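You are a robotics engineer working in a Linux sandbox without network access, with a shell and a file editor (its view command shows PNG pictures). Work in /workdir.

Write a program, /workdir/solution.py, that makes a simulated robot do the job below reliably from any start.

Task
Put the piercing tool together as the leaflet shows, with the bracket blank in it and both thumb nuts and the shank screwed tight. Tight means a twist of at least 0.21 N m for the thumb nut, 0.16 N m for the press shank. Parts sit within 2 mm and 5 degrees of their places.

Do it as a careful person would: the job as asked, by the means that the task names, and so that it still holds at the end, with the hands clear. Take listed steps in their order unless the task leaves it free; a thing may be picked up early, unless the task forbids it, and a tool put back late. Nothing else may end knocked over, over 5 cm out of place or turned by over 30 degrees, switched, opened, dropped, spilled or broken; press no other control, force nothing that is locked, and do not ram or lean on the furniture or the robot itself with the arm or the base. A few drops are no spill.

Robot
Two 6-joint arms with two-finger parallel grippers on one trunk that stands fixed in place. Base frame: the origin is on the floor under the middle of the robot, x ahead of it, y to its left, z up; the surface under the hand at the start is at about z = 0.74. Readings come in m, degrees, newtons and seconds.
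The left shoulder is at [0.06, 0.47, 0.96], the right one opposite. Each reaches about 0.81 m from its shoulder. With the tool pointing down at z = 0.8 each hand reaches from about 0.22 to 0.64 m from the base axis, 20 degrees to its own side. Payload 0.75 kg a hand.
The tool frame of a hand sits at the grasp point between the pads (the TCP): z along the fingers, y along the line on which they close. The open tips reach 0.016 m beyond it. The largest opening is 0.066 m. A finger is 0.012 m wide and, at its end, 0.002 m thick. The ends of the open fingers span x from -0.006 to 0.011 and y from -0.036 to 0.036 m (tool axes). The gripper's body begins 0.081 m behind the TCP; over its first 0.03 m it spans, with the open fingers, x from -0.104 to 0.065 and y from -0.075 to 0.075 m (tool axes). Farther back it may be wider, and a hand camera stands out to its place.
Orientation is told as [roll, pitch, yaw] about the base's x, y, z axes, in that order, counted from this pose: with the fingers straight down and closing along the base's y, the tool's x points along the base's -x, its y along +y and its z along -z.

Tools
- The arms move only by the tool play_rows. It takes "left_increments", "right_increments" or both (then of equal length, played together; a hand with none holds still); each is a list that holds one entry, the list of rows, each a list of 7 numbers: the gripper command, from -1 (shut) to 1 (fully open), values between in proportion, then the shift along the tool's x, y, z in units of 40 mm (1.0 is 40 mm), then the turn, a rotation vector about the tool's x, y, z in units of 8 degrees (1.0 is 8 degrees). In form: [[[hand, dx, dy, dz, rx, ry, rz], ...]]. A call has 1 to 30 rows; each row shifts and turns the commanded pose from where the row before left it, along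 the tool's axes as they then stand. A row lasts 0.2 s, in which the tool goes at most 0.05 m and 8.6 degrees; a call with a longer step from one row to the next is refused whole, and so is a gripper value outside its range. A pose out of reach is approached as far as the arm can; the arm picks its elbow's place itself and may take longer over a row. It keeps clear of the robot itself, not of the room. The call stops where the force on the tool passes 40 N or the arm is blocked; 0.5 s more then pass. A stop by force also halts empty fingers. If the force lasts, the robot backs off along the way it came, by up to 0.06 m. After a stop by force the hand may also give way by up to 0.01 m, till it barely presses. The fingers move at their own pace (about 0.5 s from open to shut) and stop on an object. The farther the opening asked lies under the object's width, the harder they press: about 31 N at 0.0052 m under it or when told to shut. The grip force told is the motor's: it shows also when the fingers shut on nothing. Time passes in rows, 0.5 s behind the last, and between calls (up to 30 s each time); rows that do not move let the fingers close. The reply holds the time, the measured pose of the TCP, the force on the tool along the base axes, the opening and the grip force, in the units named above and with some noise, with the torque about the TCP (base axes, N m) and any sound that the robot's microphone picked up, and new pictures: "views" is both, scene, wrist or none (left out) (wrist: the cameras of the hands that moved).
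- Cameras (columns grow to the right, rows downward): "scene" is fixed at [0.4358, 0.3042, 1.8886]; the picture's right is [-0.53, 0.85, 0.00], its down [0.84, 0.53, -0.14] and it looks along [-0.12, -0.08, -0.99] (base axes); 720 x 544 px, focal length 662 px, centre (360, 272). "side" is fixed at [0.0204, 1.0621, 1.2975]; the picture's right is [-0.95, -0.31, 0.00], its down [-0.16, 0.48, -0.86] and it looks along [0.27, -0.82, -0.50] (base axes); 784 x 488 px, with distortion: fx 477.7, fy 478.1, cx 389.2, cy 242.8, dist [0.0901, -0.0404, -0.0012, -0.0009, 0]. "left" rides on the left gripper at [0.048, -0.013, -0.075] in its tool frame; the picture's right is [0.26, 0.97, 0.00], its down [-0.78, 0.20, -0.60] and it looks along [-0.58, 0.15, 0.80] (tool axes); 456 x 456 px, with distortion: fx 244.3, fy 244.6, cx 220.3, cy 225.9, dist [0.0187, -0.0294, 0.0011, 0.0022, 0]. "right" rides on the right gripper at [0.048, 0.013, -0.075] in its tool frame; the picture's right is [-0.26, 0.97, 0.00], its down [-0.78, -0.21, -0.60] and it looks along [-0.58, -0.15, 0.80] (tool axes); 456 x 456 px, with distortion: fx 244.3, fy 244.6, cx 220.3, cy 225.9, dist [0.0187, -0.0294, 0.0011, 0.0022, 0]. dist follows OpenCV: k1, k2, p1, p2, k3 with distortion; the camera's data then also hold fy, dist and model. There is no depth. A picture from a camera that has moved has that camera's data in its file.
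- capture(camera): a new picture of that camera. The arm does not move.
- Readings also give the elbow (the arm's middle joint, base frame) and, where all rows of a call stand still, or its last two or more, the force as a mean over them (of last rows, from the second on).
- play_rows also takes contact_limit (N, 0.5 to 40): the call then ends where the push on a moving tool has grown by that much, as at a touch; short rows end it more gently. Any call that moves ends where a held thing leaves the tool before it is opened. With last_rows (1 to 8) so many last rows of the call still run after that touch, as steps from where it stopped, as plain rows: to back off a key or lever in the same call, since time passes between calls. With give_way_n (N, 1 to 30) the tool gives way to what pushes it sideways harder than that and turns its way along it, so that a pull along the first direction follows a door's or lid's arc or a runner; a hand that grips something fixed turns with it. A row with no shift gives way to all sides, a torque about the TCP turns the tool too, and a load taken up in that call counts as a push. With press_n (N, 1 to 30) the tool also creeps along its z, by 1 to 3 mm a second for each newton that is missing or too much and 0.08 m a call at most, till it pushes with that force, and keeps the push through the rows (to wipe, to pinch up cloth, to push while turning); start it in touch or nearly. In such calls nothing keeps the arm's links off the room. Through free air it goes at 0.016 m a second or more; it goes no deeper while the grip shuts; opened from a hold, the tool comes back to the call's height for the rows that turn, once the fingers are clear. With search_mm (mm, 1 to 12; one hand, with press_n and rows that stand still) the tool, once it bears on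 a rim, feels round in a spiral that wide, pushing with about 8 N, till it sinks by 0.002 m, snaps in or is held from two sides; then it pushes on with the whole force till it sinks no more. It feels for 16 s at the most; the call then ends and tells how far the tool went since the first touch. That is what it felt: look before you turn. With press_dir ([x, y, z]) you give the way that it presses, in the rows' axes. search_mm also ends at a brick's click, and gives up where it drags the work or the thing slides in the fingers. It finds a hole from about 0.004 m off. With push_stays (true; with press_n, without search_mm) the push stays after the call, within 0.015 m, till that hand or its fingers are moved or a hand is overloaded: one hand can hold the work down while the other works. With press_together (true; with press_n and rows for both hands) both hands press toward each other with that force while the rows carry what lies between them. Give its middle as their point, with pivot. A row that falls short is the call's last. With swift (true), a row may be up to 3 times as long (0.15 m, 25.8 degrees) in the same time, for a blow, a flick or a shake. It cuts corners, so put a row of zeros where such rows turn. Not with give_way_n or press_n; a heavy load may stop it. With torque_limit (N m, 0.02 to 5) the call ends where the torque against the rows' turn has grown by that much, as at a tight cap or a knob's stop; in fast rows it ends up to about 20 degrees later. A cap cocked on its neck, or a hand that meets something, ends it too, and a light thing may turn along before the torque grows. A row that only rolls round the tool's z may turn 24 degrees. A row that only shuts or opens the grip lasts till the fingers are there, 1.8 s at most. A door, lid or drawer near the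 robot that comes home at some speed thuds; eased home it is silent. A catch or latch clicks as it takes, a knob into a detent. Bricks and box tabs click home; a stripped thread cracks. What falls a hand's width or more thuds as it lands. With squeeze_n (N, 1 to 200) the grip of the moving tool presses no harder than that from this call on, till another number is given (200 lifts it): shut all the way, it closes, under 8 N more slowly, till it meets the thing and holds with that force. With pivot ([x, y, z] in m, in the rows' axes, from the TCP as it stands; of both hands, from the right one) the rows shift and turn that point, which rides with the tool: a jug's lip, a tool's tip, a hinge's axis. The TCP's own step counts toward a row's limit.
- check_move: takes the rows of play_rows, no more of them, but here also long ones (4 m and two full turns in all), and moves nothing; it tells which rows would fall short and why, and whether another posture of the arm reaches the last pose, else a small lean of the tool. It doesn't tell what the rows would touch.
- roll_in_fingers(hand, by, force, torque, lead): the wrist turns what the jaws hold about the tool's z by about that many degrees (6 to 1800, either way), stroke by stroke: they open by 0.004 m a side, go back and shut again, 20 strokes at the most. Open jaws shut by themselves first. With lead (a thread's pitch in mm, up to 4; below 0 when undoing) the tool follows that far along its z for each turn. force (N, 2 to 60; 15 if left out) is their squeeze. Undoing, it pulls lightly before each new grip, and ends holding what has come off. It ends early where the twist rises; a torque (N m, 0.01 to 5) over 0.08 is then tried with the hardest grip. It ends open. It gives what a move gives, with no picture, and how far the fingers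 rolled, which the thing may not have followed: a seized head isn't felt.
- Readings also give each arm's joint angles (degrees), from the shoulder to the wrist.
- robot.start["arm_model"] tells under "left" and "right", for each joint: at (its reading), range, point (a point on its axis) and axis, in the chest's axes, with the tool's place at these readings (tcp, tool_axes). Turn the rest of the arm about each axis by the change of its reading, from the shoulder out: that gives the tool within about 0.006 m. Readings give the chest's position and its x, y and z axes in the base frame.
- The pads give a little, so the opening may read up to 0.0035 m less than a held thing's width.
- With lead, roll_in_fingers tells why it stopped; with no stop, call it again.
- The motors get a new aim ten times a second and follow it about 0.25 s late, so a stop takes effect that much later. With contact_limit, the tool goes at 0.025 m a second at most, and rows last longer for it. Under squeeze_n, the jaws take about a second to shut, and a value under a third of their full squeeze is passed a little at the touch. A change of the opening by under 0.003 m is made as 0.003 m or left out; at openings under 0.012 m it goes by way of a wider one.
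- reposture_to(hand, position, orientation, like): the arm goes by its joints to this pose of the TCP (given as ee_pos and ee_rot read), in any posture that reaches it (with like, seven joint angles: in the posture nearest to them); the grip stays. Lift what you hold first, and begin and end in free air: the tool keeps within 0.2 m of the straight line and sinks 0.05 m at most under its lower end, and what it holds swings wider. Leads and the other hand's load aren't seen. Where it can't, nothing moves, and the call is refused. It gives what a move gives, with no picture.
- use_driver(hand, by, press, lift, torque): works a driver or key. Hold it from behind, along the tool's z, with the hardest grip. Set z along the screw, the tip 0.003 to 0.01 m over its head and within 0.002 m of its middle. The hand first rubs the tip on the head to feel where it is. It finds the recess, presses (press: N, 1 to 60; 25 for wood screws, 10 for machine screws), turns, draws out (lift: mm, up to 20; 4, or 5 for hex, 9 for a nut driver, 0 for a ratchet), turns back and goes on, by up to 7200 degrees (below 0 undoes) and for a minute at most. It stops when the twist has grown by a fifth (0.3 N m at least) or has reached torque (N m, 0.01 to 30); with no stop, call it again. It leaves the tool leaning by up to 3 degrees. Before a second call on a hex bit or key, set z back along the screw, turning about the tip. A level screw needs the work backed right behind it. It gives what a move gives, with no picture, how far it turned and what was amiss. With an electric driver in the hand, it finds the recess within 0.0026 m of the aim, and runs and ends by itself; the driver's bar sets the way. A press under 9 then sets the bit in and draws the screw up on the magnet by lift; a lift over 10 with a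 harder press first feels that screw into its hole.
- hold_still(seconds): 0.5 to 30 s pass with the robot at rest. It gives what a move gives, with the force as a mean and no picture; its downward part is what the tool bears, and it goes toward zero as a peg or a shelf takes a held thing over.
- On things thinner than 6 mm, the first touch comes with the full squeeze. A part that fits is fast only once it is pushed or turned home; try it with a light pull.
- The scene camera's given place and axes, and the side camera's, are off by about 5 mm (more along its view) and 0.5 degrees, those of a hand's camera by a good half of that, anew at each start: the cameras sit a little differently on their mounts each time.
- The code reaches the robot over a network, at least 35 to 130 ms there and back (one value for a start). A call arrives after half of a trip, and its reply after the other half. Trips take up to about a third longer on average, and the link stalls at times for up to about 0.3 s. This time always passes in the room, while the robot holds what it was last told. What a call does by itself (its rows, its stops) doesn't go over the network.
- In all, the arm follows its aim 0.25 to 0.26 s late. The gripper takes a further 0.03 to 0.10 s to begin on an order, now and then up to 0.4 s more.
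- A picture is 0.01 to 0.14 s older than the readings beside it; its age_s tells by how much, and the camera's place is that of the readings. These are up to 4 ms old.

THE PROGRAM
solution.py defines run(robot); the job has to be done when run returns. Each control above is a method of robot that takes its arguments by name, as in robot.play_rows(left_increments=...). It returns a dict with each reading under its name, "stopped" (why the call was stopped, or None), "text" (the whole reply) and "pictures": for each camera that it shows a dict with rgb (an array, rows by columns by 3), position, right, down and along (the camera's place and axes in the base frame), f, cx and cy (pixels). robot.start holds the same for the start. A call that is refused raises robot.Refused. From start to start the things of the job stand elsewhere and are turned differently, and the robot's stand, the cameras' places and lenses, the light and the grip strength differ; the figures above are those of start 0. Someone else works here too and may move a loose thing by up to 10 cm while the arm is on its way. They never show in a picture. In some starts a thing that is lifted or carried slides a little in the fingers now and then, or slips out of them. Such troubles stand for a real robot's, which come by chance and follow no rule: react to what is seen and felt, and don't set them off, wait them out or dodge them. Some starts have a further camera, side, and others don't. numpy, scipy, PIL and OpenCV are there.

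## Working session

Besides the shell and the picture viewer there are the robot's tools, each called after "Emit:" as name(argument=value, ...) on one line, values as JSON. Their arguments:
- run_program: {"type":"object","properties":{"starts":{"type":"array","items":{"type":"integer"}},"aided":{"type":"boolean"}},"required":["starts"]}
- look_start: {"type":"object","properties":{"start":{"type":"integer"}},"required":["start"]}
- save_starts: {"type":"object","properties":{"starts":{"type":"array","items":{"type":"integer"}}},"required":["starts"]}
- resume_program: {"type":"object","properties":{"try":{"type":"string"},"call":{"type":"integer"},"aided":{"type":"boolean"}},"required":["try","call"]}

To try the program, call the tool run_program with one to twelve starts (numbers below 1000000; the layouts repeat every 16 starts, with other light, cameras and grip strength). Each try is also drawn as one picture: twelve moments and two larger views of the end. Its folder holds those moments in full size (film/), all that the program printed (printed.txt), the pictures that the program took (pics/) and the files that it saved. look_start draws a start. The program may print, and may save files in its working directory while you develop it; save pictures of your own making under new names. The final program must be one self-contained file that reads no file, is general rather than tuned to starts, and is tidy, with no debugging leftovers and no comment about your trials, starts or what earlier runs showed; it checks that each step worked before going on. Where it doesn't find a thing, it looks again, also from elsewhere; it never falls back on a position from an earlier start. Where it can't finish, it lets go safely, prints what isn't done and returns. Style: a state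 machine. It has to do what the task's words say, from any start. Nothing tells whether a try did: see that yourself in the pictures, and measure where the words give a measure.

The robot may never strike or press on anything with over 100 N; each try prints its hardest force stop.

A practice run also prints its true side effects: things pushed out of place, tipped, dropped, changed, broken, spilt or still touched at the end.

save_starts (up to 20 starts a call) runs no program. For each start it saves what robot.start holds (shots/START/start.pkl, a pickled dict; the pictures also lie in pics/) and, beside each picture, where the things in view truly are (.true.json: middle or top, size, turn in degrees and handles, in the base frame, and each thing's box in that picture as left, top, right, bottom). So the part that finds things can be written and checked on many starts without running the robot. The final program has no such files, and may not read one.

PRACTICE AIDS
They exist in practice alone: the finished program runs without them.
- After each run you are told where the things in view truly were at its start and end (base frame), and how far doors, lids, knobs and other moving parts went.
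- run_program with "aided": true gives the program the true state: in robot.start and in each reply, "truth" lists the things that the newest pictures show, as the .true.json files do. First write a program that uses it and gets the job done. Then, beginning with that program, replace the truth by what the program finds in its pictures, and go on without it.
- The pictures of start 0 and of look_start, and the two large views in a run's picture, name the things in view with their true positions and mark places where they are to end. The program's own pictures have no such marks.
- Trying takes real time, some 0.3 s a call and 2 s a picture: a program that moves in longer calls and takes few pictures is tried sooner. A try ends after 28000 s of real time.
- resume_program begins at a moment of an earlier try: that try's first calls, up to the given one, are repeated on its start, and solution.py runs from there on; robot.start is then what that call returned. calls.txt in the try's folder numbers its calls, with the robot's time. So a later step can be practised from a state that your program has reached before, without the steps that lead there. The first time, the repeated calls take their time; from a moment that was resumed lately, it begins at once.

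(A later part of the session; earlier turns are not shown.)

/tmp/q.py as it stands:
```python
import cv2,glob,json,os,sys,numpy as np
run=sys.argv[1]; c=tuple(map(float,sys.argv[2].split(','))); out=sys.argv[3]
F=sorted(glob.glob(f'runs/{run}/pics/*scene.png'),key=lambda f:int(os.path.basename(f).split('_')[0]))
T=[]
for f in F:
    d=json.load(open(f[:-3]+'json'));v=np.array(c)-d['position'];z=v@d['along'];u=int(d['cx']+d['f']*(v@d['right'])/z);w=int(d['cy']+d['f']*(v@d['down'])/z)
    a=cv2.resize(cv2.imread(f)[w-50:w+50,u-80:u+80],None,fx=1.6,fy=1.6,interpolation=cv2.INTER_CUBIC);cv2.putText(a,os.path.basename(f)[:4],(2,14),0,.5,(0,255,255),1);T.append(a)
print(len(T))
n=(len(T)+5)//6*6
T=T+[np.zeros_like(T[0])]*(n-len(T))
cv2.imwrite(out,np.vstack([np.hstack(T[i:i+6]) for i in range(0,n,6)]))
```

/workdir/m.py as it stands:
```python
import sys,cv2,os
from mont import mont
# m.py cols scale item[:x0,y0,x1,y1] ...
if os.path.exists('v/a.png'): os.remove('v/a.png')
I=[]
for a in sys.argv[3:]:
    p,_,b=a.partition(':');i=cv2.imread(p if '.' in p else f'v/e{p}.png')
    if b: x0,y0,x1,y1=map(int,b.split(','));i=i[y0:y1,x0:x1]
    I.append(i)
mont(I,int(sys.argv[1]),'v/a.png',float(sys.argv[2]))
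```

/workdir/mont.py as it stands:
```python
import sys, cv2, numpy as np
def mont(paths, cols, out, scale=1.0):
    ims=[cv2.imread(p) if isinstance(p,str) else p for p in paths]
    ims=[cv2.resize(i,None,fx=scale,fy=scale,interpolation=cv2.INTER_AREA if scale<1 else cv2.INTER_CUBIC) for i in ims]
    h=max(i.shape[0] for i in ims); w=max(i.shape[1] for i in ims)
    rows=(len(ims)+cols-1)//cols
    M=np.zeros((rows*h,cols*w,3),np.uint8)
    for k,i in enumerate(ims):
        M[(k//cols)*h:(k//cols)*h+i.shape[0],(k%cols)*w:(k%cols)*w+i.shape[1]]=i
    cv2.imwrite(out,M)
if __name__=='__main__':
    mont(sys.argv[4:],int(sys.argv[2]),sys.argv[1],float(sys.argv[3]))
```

View /workdir/v/q163.png

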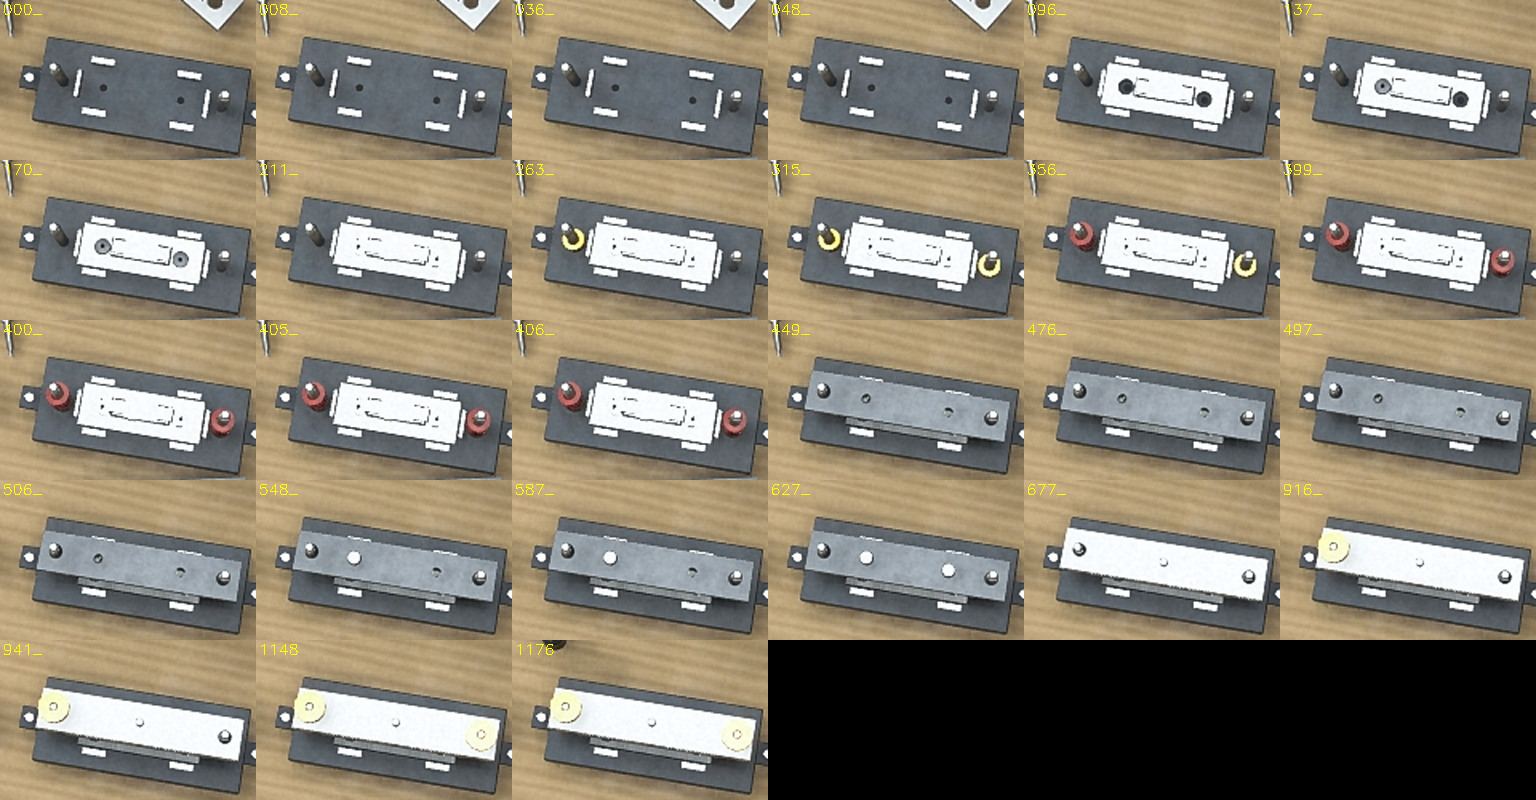

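View /workdir/v/q156.png

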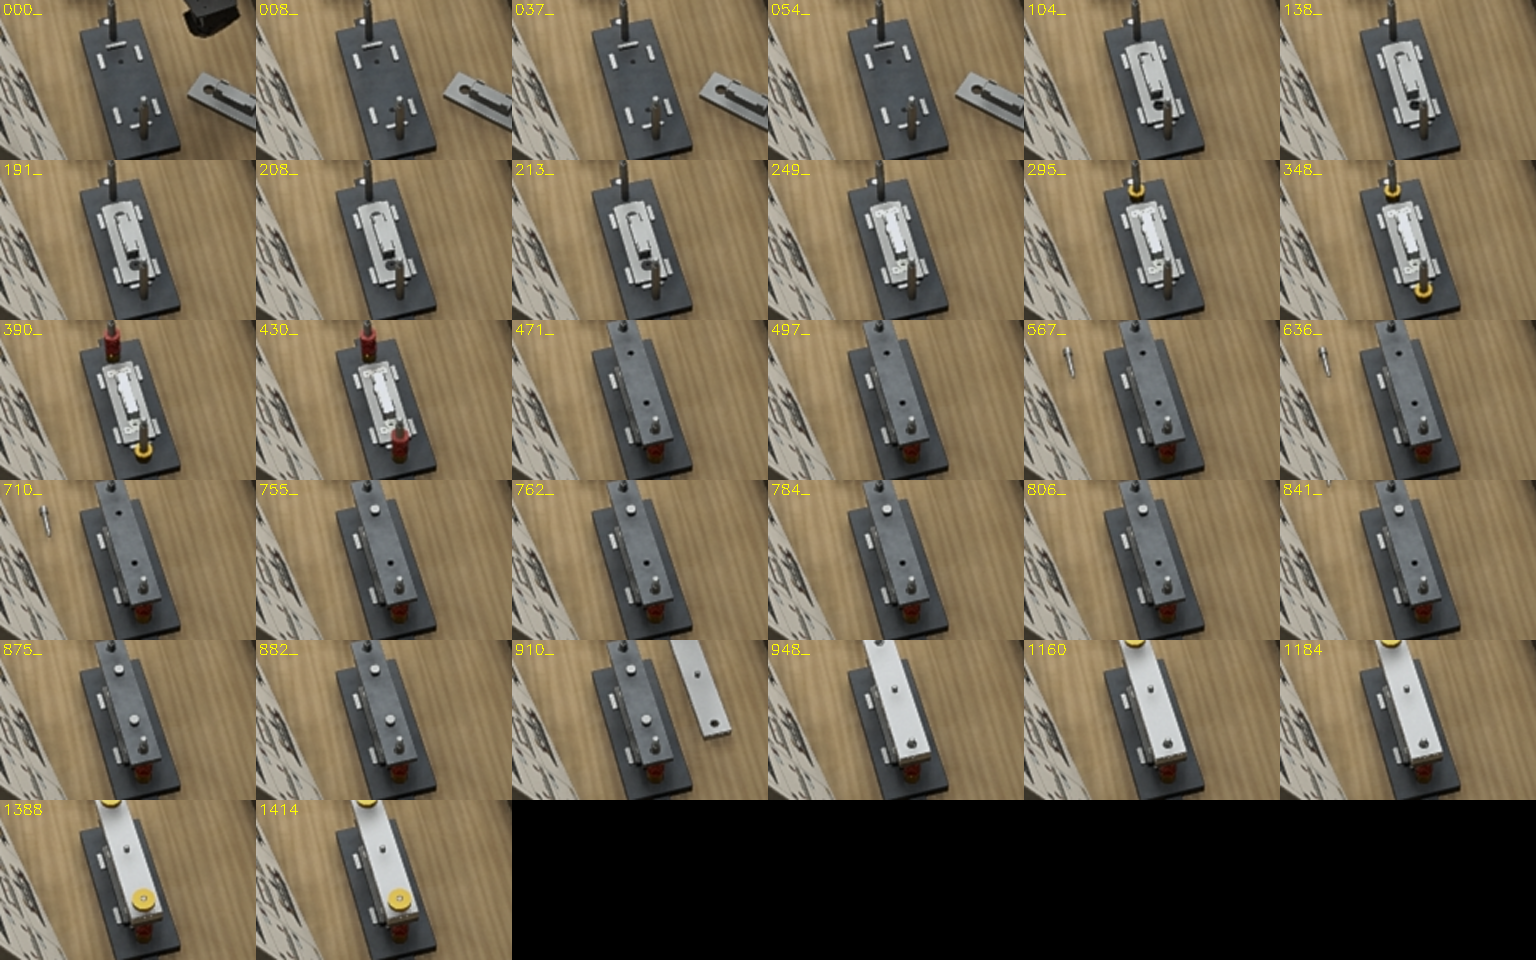

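```bash
cd /workdir; python - <<'E'
import glob,os,re
calls={}
for l in open('runs/068_start159/calls.txt'):
    p=l.split(); calls[int(p[0])]=(float(p[1]),p[3])
F=sorted(glob.glob('runs/068_start159/pics/*.png'),key=lambda f:int(os.path.basename(f).split('_')[0]))
out=[]
for f in F:
    n=int(os.path.basename(f).split('_')[0])
    out.append(f"{os.path.basename(f)[:-4]}@{calls.get(n,(0,))[0]:.0f}")
print(' '.join(out))
print(len(calls))
E
python /tmp/q.py 068_start159 0.435,0.105,0.79 v/q159.png; cat src/s47_hand.py; cat src/s45_arm.py
```

```text
000_scene@0 000_left@0 000_right@0 000_side@0 007_scene@29 011_right@41 015_right@56 018_right@64 025_left@91 028_left@95 032_left@105 037_scene@110 038_scene@111 041_left@114 049_left@127 054_left@133 057_left@139 061_left@145 066_left@159 080_left@202 085_scene@212 089_left@224 093_scene@228 096_left@231 099_left@236 102_left@239 107_scene@245 109_left@247 116_left@263 117_left@264 120_left@270 122_left@272 132_left@282 138_left@292 143_scene@296 145_left@299 151_left@305 158_left@312 160_left@314 166_left@327 175_left@341 177_left@344 180_left@350 185_left@355 190_left@359 195_scene@364 197_left@367 204_left@384 207_left@392 210_left@396 216_left@402 226_left@419 233_left@427 238_scene@434 240_left@437 246_left@451 249_left@460 253_left@468 257_left@472 263_left@479 280_left@499 281_left@500 287_scene@509 289_left@512 295_left@528 298_left@532 300_left@534 309_left@550 325_left@576 330_scene@587 332_left@594 338_left@601 341_left@604 344_left@613 349_left@620 364_left@639 370_scene@656 372_left@663 378_left@670 382_left@681 385_left@685 391_left@692 407_left@722 412_scene@733 414_left@736 419_left@741 422_left@744 425_left@751 431_left@756 448_left@783 452_scene@787 454_right@798 460_right@806 466_right@814 468_right@816 478_right@833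 490_right@854 495_scene@863 498_left@867 504_left@874 507_left@877 509_left@881 522_scene@904 525_left@908 530_left@917 534_left@922 536_left@930 544_left@945 555_left@959 559_scene@962 561_right@964 567_right@972 570_right@976 572_right@979 585_scene@1007 588_left@1011 594_left@1018 598_left@1024 600_left@1026 605_left@1031 610_left@1041 624_left@1059 628_scene@1066 631_right@1070 637_right@1079 641_right@1084 643_right@1088 652_right@1102 667_right@1126 680_right@1148 697_right@1176 711_right@1199 724_right@1219 737_right@1240 751_right@1259 764_right@1280 779_right@1305 793_right@1325 794_right@1326 810_right@1353 823_right@1374 837_right@1391 854_right@1412 867_right@1428 882_right@1447 902_right@1472 920_right@1494 936_right@1514 951_right@1533 966_right@1552 980_right@1570 997_right@1591 1012_right@1611 1027_right@1629 1044_right@1650 1063_right@1673 1066_right@1677 1074_right@1687 1087_right@1704 1106_right@1728 1109_right@1730 1115_right@1738 1132_right@1759 1147_right@1777 1161_right@1792 1177_right@1812 1197_right@1837 1201_right@1842 1212_right@1856 1232_right@1881 1249_right@1903 1268_right@1926 1284_right@1946 1300_right@1966 1320_right@1991 1323_right@1995 1329_right@2002 1345_right@2023 1361_right@2043 1378_right@2065 1397_right@2090 1414_right@2112 1430_right@2132 1447_right@2153 1463_right@2172 1481_right@2194 1497_right@2214 1519_right@2243 1522_right@2247 1529_right@2255 1545_right@2275 1561_right@2297 1577_right@2315 1593_right@2336 1608_right@2355 1624_right@2376 1641_right@2398 1657_right@2419 1673_right@2439 1689_right@2459 1704_right@2477 1707_right@2482 1715_right@2492 1733_right@2515 1752_right@2539 1770_right@2562 1788_right@2585 1805_right@2605 1824_right@2626 1840_right@2644 1860_right@2670 1863_right@2673 1871_right@2682 1894_right@2712 1915_right@2739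 1931_right@2758 1948_right@2778 1968_right@2802 1989_right@2829 1992_right@2833 1998_right@2838 2019_right@2865 2022_right@2869 2032_right@2882 2052_right@2907 2059_right@2916 2078_right@2939 2093_right@2958 2096_right@2962 2102_right@2969 2118_right@2989 2136_right@3012 2153_right@3033 2172_right@3057 2191_right@3081 2210_right@3105 2229_right@3129 2250_right@3154 2268_right@3191 2284_right@3213 2301_right@3246 2304_right@3249 2311_right@3256 2326_right@3278 2331_scene@3282 2334_right@3284 2342_right@3294 2347_right@3298 2350_right@3301 2362_scene@3314 2365_left@3317 2372_left@3323 2379_left@3329 2382_left@3331 2388_left@3340 2391_left@3342 2407_left@3358 2431_left@3382 2454_left@3404 2476_left@3426 2500_left@3450 2524_left@3478 2546_left@3516 2564_left@3550 2580_left@3573 2594_left@3587 2598_scene@3594 2600_right@3596 2606_right@3601 2610_right@3604 2612_right@3606 2624_scene@3620 2627_left@3622 2628_left@3623 2635_left@3629 2639_left@3632 2640_left@3633 2643_left@3639 2649_left@3644 2666_left@3663 2689_left@3685 2711_left@3707 2733_left@3729 2756_left@3762 2778_left@0 2802_left@0 2814_left@0 2824_left@0
2756
24
# ------------------------------------------------------------------ where a hand truly is

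JOINT_ERRORS = np.array([0.8, 1.2, 2.0, 2.0, 3.0, 2.5]) * DEG
JOINT_GIVE = np.array([0.0, 0.1, 0.15, 0.5, 0.5, 0.0]) * DEG  # for each N m
DRIFT, DRIFT_RANGE = spread_of(0.8, 0.25), 0.08
ARM_ERRORS = linalg.block_diag(np.diag(JOINT_ERRORS ** 2), np.diag(JOINT_GIVE ** 2), DRIFT)


class Hand(Arm):
    """An arm with its errors: an offset and some give in each joint, and a drift that changes along the way."""
    size = 18

    def __init__(self, robot, side, belief):
        self.belief, self.errors = belief, np.zeros(18)
        self.read_pose = None
        belief.add(self, ARM_ERRORS)
        super().__init__(robot, side)
        mount = inverse(self.read_pose) @ Picture(robot.start["pictures"][side]).told_pose
        self.camera = Frame(self, mount, spread_of(2.5, 0.3))
        self.held = None

    def note(self, reply):
        super().note(reply)
        before, self.read_pose = self.read_pose, tool_at(self.side, self.joints)
        if before is not None:
            step = between(before, self.read_pose)
            self.forget_drift(length(step[:3]) + 0.1 * length(step[3:]))

    def forget_drift(self, way):
        kept = np.concatenate([np.ones(12), np.full(6, np.exp(-way / DRIFT_RANGE))])
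        self.belief.redefine(self, kept[:, None] * self.belief.rows_of(self),
                             linalg.block_diag(np.zeros((12, 12)), (1 - kept[-1] ** 2) * DRIFT))
        self.correct((kept - 1) * self.errors)

    def unlearn(self):
        self.belief.redefine(self, 0 * self.belief.rows_of(self), ARM_ERRORS)
        self.correct(-self.errors)

    def correct(self, step):
        self.errors = self.errors + step
        self.__dict__.pop("pose", None)

    def joint_errors(self, q):
        return self.errors[:6] + self.errors[6:12] * gravity_load(self.side, q)

    @property
    def true_joints(self):
        return self.joints + self.joint_errors(self.joints)

    def pose(self):
        return nudged(tool_at(self.side, self.true_joints), self.errors[12:])

    def rows(self):
        J = jacobian(self.side, self.true_joints)
        return np.hstack([J, J * gravity_load(self.side, self.joints), np.eye(6)]) @ self.belief.rows_of(self)

    @property
    def business_end(self):
        """The point of the tool's frame that meets things first: the foot of what it holds, or the fingertips."""
        return self.held.local[:3, 3] if self.held else np.array([PAD_MIDDLE, 0, TIPS])

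    def hold(self, thing):
        self.held, self.payload = thing, thing.kind.weight if thing else 0.0

    def reading_at(self, T):
        """The joints' readings at which the tool truly is at T."""
        q = joints_for(self.side, nudged(T, -self.errors[12:]))
        return q - self.joint_errors(q)

    def line_to(self, T, point):
        """The readings along the straight way of the tool to T, where the point of its frame has to be right."""
        step = between(self.pose, T)
        if length(step[:3]) < 14 * MM and length(step[3:]) < 4 * DEG:
            return [self._short_step(step, point)]
        count = int(length(step[:3]) / (8 * MM) + length(step[3:]) / (3 * DEG)) + 1
        return [self.reading_at(nudged(self.pose, step * (k + 1) / count)) for k in range(count)]

    def _short_step(self, step, point):
        """Leaves a big joint at rest, above all one that would have to turn back, where a slight lean makes up for it."""
        scale = lever(self.pose[:3, :3] @ point) / np.array([[0.2 * MM] * 2 + [0.9 * MM] + [0.5 * DEG] * 2 + [0.2 * DEG]]).T
        J, wanted, rivals = scale @ jacobian(self.side, self.true_joints), scale @ step, []
        for used in np.ndindex(2, 2, 2):
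            used = np.array(used + (1, 1, 1))
            change = used * np.linalg.solve((J * used).T @ (J * used) + np.eye(6) / (20 * DEG) ** 2, (J * used).T @ wanted)
            cost = length(J @ change - wanted) ** 2 + 0.4 * used.sum() + 1.5 * (change * self.heading < 0)[:3].sum()
            rivals.append((cost, self.joints + change))
        return min(rivals, key=lambda rival: rival[0])[1]


# ------------------------------------------------------------------ driving an arm

ROW_SHIFT, ROW_TURN, ROWS_PER_CALL = 40 * MM, 8 * DEG, 30
SAG = np.array([0, 0.16, 0.14, 0.5, 0.5, 0]) * DEG  # for each N m of load
PLAY, PLAY_UNDER_LOAD = np.array([[0.27, 0.22, 0.2, 0, 0, 0], [0, 0.07, 0.09, 0, 0, 0]]) * DEG
LEARNING = np.array([0.7, 0.7, 0.7, 0.35, 0.35, 0.35])
MOST_BIAS = np.array([1, 1.2, 1.6, 2, 2, 2]) * DEG  # beyond that, something is in the way
UNMOVED = np.array([0.04, 0.04, 0.05, 0, 0, 0]) * DEG


class Arm:
    """Moves one arm, in the terms of its own readings, and makes up for the sag and the play of its joints.

    A joint follows its aim only once that leads it by the joint's play. What the joints are off beyond that is
    learnt as bias. The commanded pose is kept count of, since rows only tell how it is to change.
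    """

    def __init__(self, robot, side):
        self.robot, self.side = robot, side
        self.grip, self.payload = 1.0, 0.0
        self.bias, self.heading = np.zeros(6), np.zeros(6)
        self.note(robot.start)
        self.aim, self.aim_known = self.joints, False

    def note(self, reply):
        side = self.side
        mirror = -1 if side == "left" else 1
        q = np.radians(reply[side + "_joint angles"])[[0, 1, 3, 4, 5, 6]] * [mirror, 1, 1, mirror, 1, mirror]
        told = pose(Rotation.from_euler("xyz", reply[side + "_ee_rot"], degrees=True).as_matrix() @ TOOL_DOWN,
                    reply[side + "_ee_pos"])
        weights = np.array([8, 8, 8, 1, 1, 1])
        J = jacobian(side, q) * weights[:, None]
        self.joints = q + np.linalg.solve(J.T @ J + np.eye(6), J.T @ (weights * between(tool_at(side, q), told)))
        self.opening = reply[side + "_opening"]
        self.reply = reply

    def _aim_for(self, q, heading):
        load = gravity_load(self.side, q) - 1.3 * self.payload * jacobian(self.side, q)[2]
        return q - SAG * load - self.bias + heading * (PLAY + PLAY_UNDER_LOAD * np.abs(load))

    def softness(self):
        """How far the tool stays over its aim for each newton that holds it up."""
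        return 1.3 * SAG @ jacobian(self.side, self.joints)[2] ** 2

    def guess_aim(self):
        """For after a call that has moved the commanded pose by itself."""
        self.aim, self.aim_known = self._aim_for(self.joints, 0), False

    def reset_aim(self):
        """Commands the present aim outright; for free air."""
        T = tool_at(self.side, self.aim)
        self.note(self.robot.reposture_to(
            hand=self.side, position=T[:3, 3].tolist(), like=self.reply[self.side + "_joint angles"],
            orientation=Rotation.from_matrix(T[:3, :3] @ TOOL_DOWN).as_euler("xyz", degrees=True).tolist()))
        self.bias, self.aim_known = np.zeros(6), True

    def _timed(self, path, pace):
        """One point of path for each row: at most pace apart, and closer at both ends."""
        path = np.vstack([self.joints, path])
        poses = [tool_at(self.side, q) for q in path]
        steps = np.array([between(A, B) for A, B in zip(poses, poses[1:])])
        spans = np.max([np.linalg.norm(steps[:, :3], axis=1), np.linalg.norm(steps[:, 3:], axis=1) * pace / (7.5 * DEG),
                        np.abs(np.diff(path, axis=0)).max(1) * pace / (9 * DEG)], 0)
        along = np.concatenate([[0], np.cumsum(spans + 1e-9)])
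        for count in range(1, 400):
            sizes = np.minimum(np.minimum(np.arange(count) + 1, count - np.arange(count)) * 12 * MM, pace)
            if sizes.sum() >= along[-1]:
                break
        marks = np.cumsum(sizes) * along[-1] / sizes.sum()
        return np.stack([np.interp(marks, along, joint) for joint in path.T], 1)

    def _rows_along(self, path):
        """For each row: the row, the aim that it leads to and the joints that are then due."""
        rows, last, due, self.heading = [], self.aim, self.joints, np.zeros(6)
        for q in path:
            moves = np.abs(q - due) >= UNMOVED
            self.heading = np.where(moves, np.sign(q - due), self.heading)
            due = np.where(moves, q, due)
            aim = self._aim_for(due, self.heading)
            step = between(tool_at(self.side, last), tool_at(self.side, aim))
            count = int(max(length(step[:3]) / (1.2 * ROW_SHIFT), length(step[3:]) / (1.05 * ROW_TURN))) + 1
            aims = np.linspace(last, aim, count + 1)
            for start, end in zip(aims, aims[1:]):
                A = tool_at(self.side, start)
                step = between(A, tool_at(self.side, end))
                row = np.concatenate([[self.grip], step[:3] @ A[:3, :3] / ROW_SHIFT, step[3:] @ A[:3, :3] / ROW_TURN])
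                rows.append((row.tolist(), end, due))
            last = aim
        return rows

    def play(self, rows, **options):
        self.note(self.robot.play_rows(**{self.side + "_increments": [rows]}, **options))
        return self.reply["stopped"]

    def follow(self, path, pace=36 * MM, **options):
        """Passes along the joints of path; returns why it was stopped, or None."""
        plan = self._rows_along(self._timed(path, pace))
        for first in range(0, len(plan), ROWS_PER_CALL):
            rows, aims, dues = zip(*plan[first:first + ROWS_PER_CALL])
            stopped = self.play(list(rows), **options)
            if stopped or "out of reach" in self.reply["text"] or np.abs(self.joints - dues[-1]).max() > 8 * DEG:
                self.guess_aim()
                return stopped or "the " + self.side + " arm fell short"
            self.aim = aims[-1]
        self.bias = np.clip(self.bias + LEARNING * (self.joints - dues[-1]), -MOST_BIAS, MOST_BIAS)
        return None

    def relax(self):
        """Aims at where the arm is, so that no joint presses on."""
        self.follow([self.joints])

    def roll(self, angle):
        """Turns the last joint alone; returns why it was stopped, or None."""
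        count = int(abs(angle) / (21 * DEG)) + 1
        stopped = self.play([[self.grip, 0.0, 0.0, 0.0, 0.0, 0.0, angle / count / ROW_TURN]] * count)
        self.aim = self.aim + [0, 0, 0, 0, 0, angle]
        if stopped:
            self.guess_aim()
        return stopped

    @property
    def twist(self):
        """The torque (N m) with which the wrist turns clockwise, as seen along the fingers."""
        return -tool_at(self.side, self.joints)[:3, 2] @ self.reply[self.side + "_ft_torque"]

    @property
    def support(self):
        """The force (N) with which the tool is held up."""
        return self.reply[self.side + "_contact_force"][2]

    @property
    def empty(self):
        """Whether the fingers have come to the opening asked of them, with nothing between them."""
        return self.opening < (self.grip + 1) / 2 * WIDEST + 1.5 * MM

    def grips(self, width):
        return -4.5 * MM < self.opening - width < 2.5 * MM

    def set_opening(self, opening, **options):
        self.grip = float(np.clip(2 * opening / WIDEST - 1, -1, 1))
        self.rest(**options)

    def rest(self, rows=1, **options):
        return self.play([[self.grip] + [0.0] * 6] * rows, **options)

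    def capture(self):
        """A picture from the hand's camera, taken once the arm has come to rest."""
        for _ in range(4):
            before = tool_at(self.side, self.joints)
            self.rest(views="wrist")
            if length(between(before, tool_at(self.side, self.joints))[:3]) < 1.5 * MM:
                break
        return Picture(self.reply["pictures"][self.side])
```

```bash
cd /workdir; P=runs/068_start159/pics; python m.py 6 0.56 $(for n in 631 637 641 643 652 667 793 794 810 1044 1063 1066 1074 1106 1109 1197 1201 1519 1522 2019 2250 2301 2304 2326; do echo $P/${n}_right.png; done)
```

```text
(no output)
```

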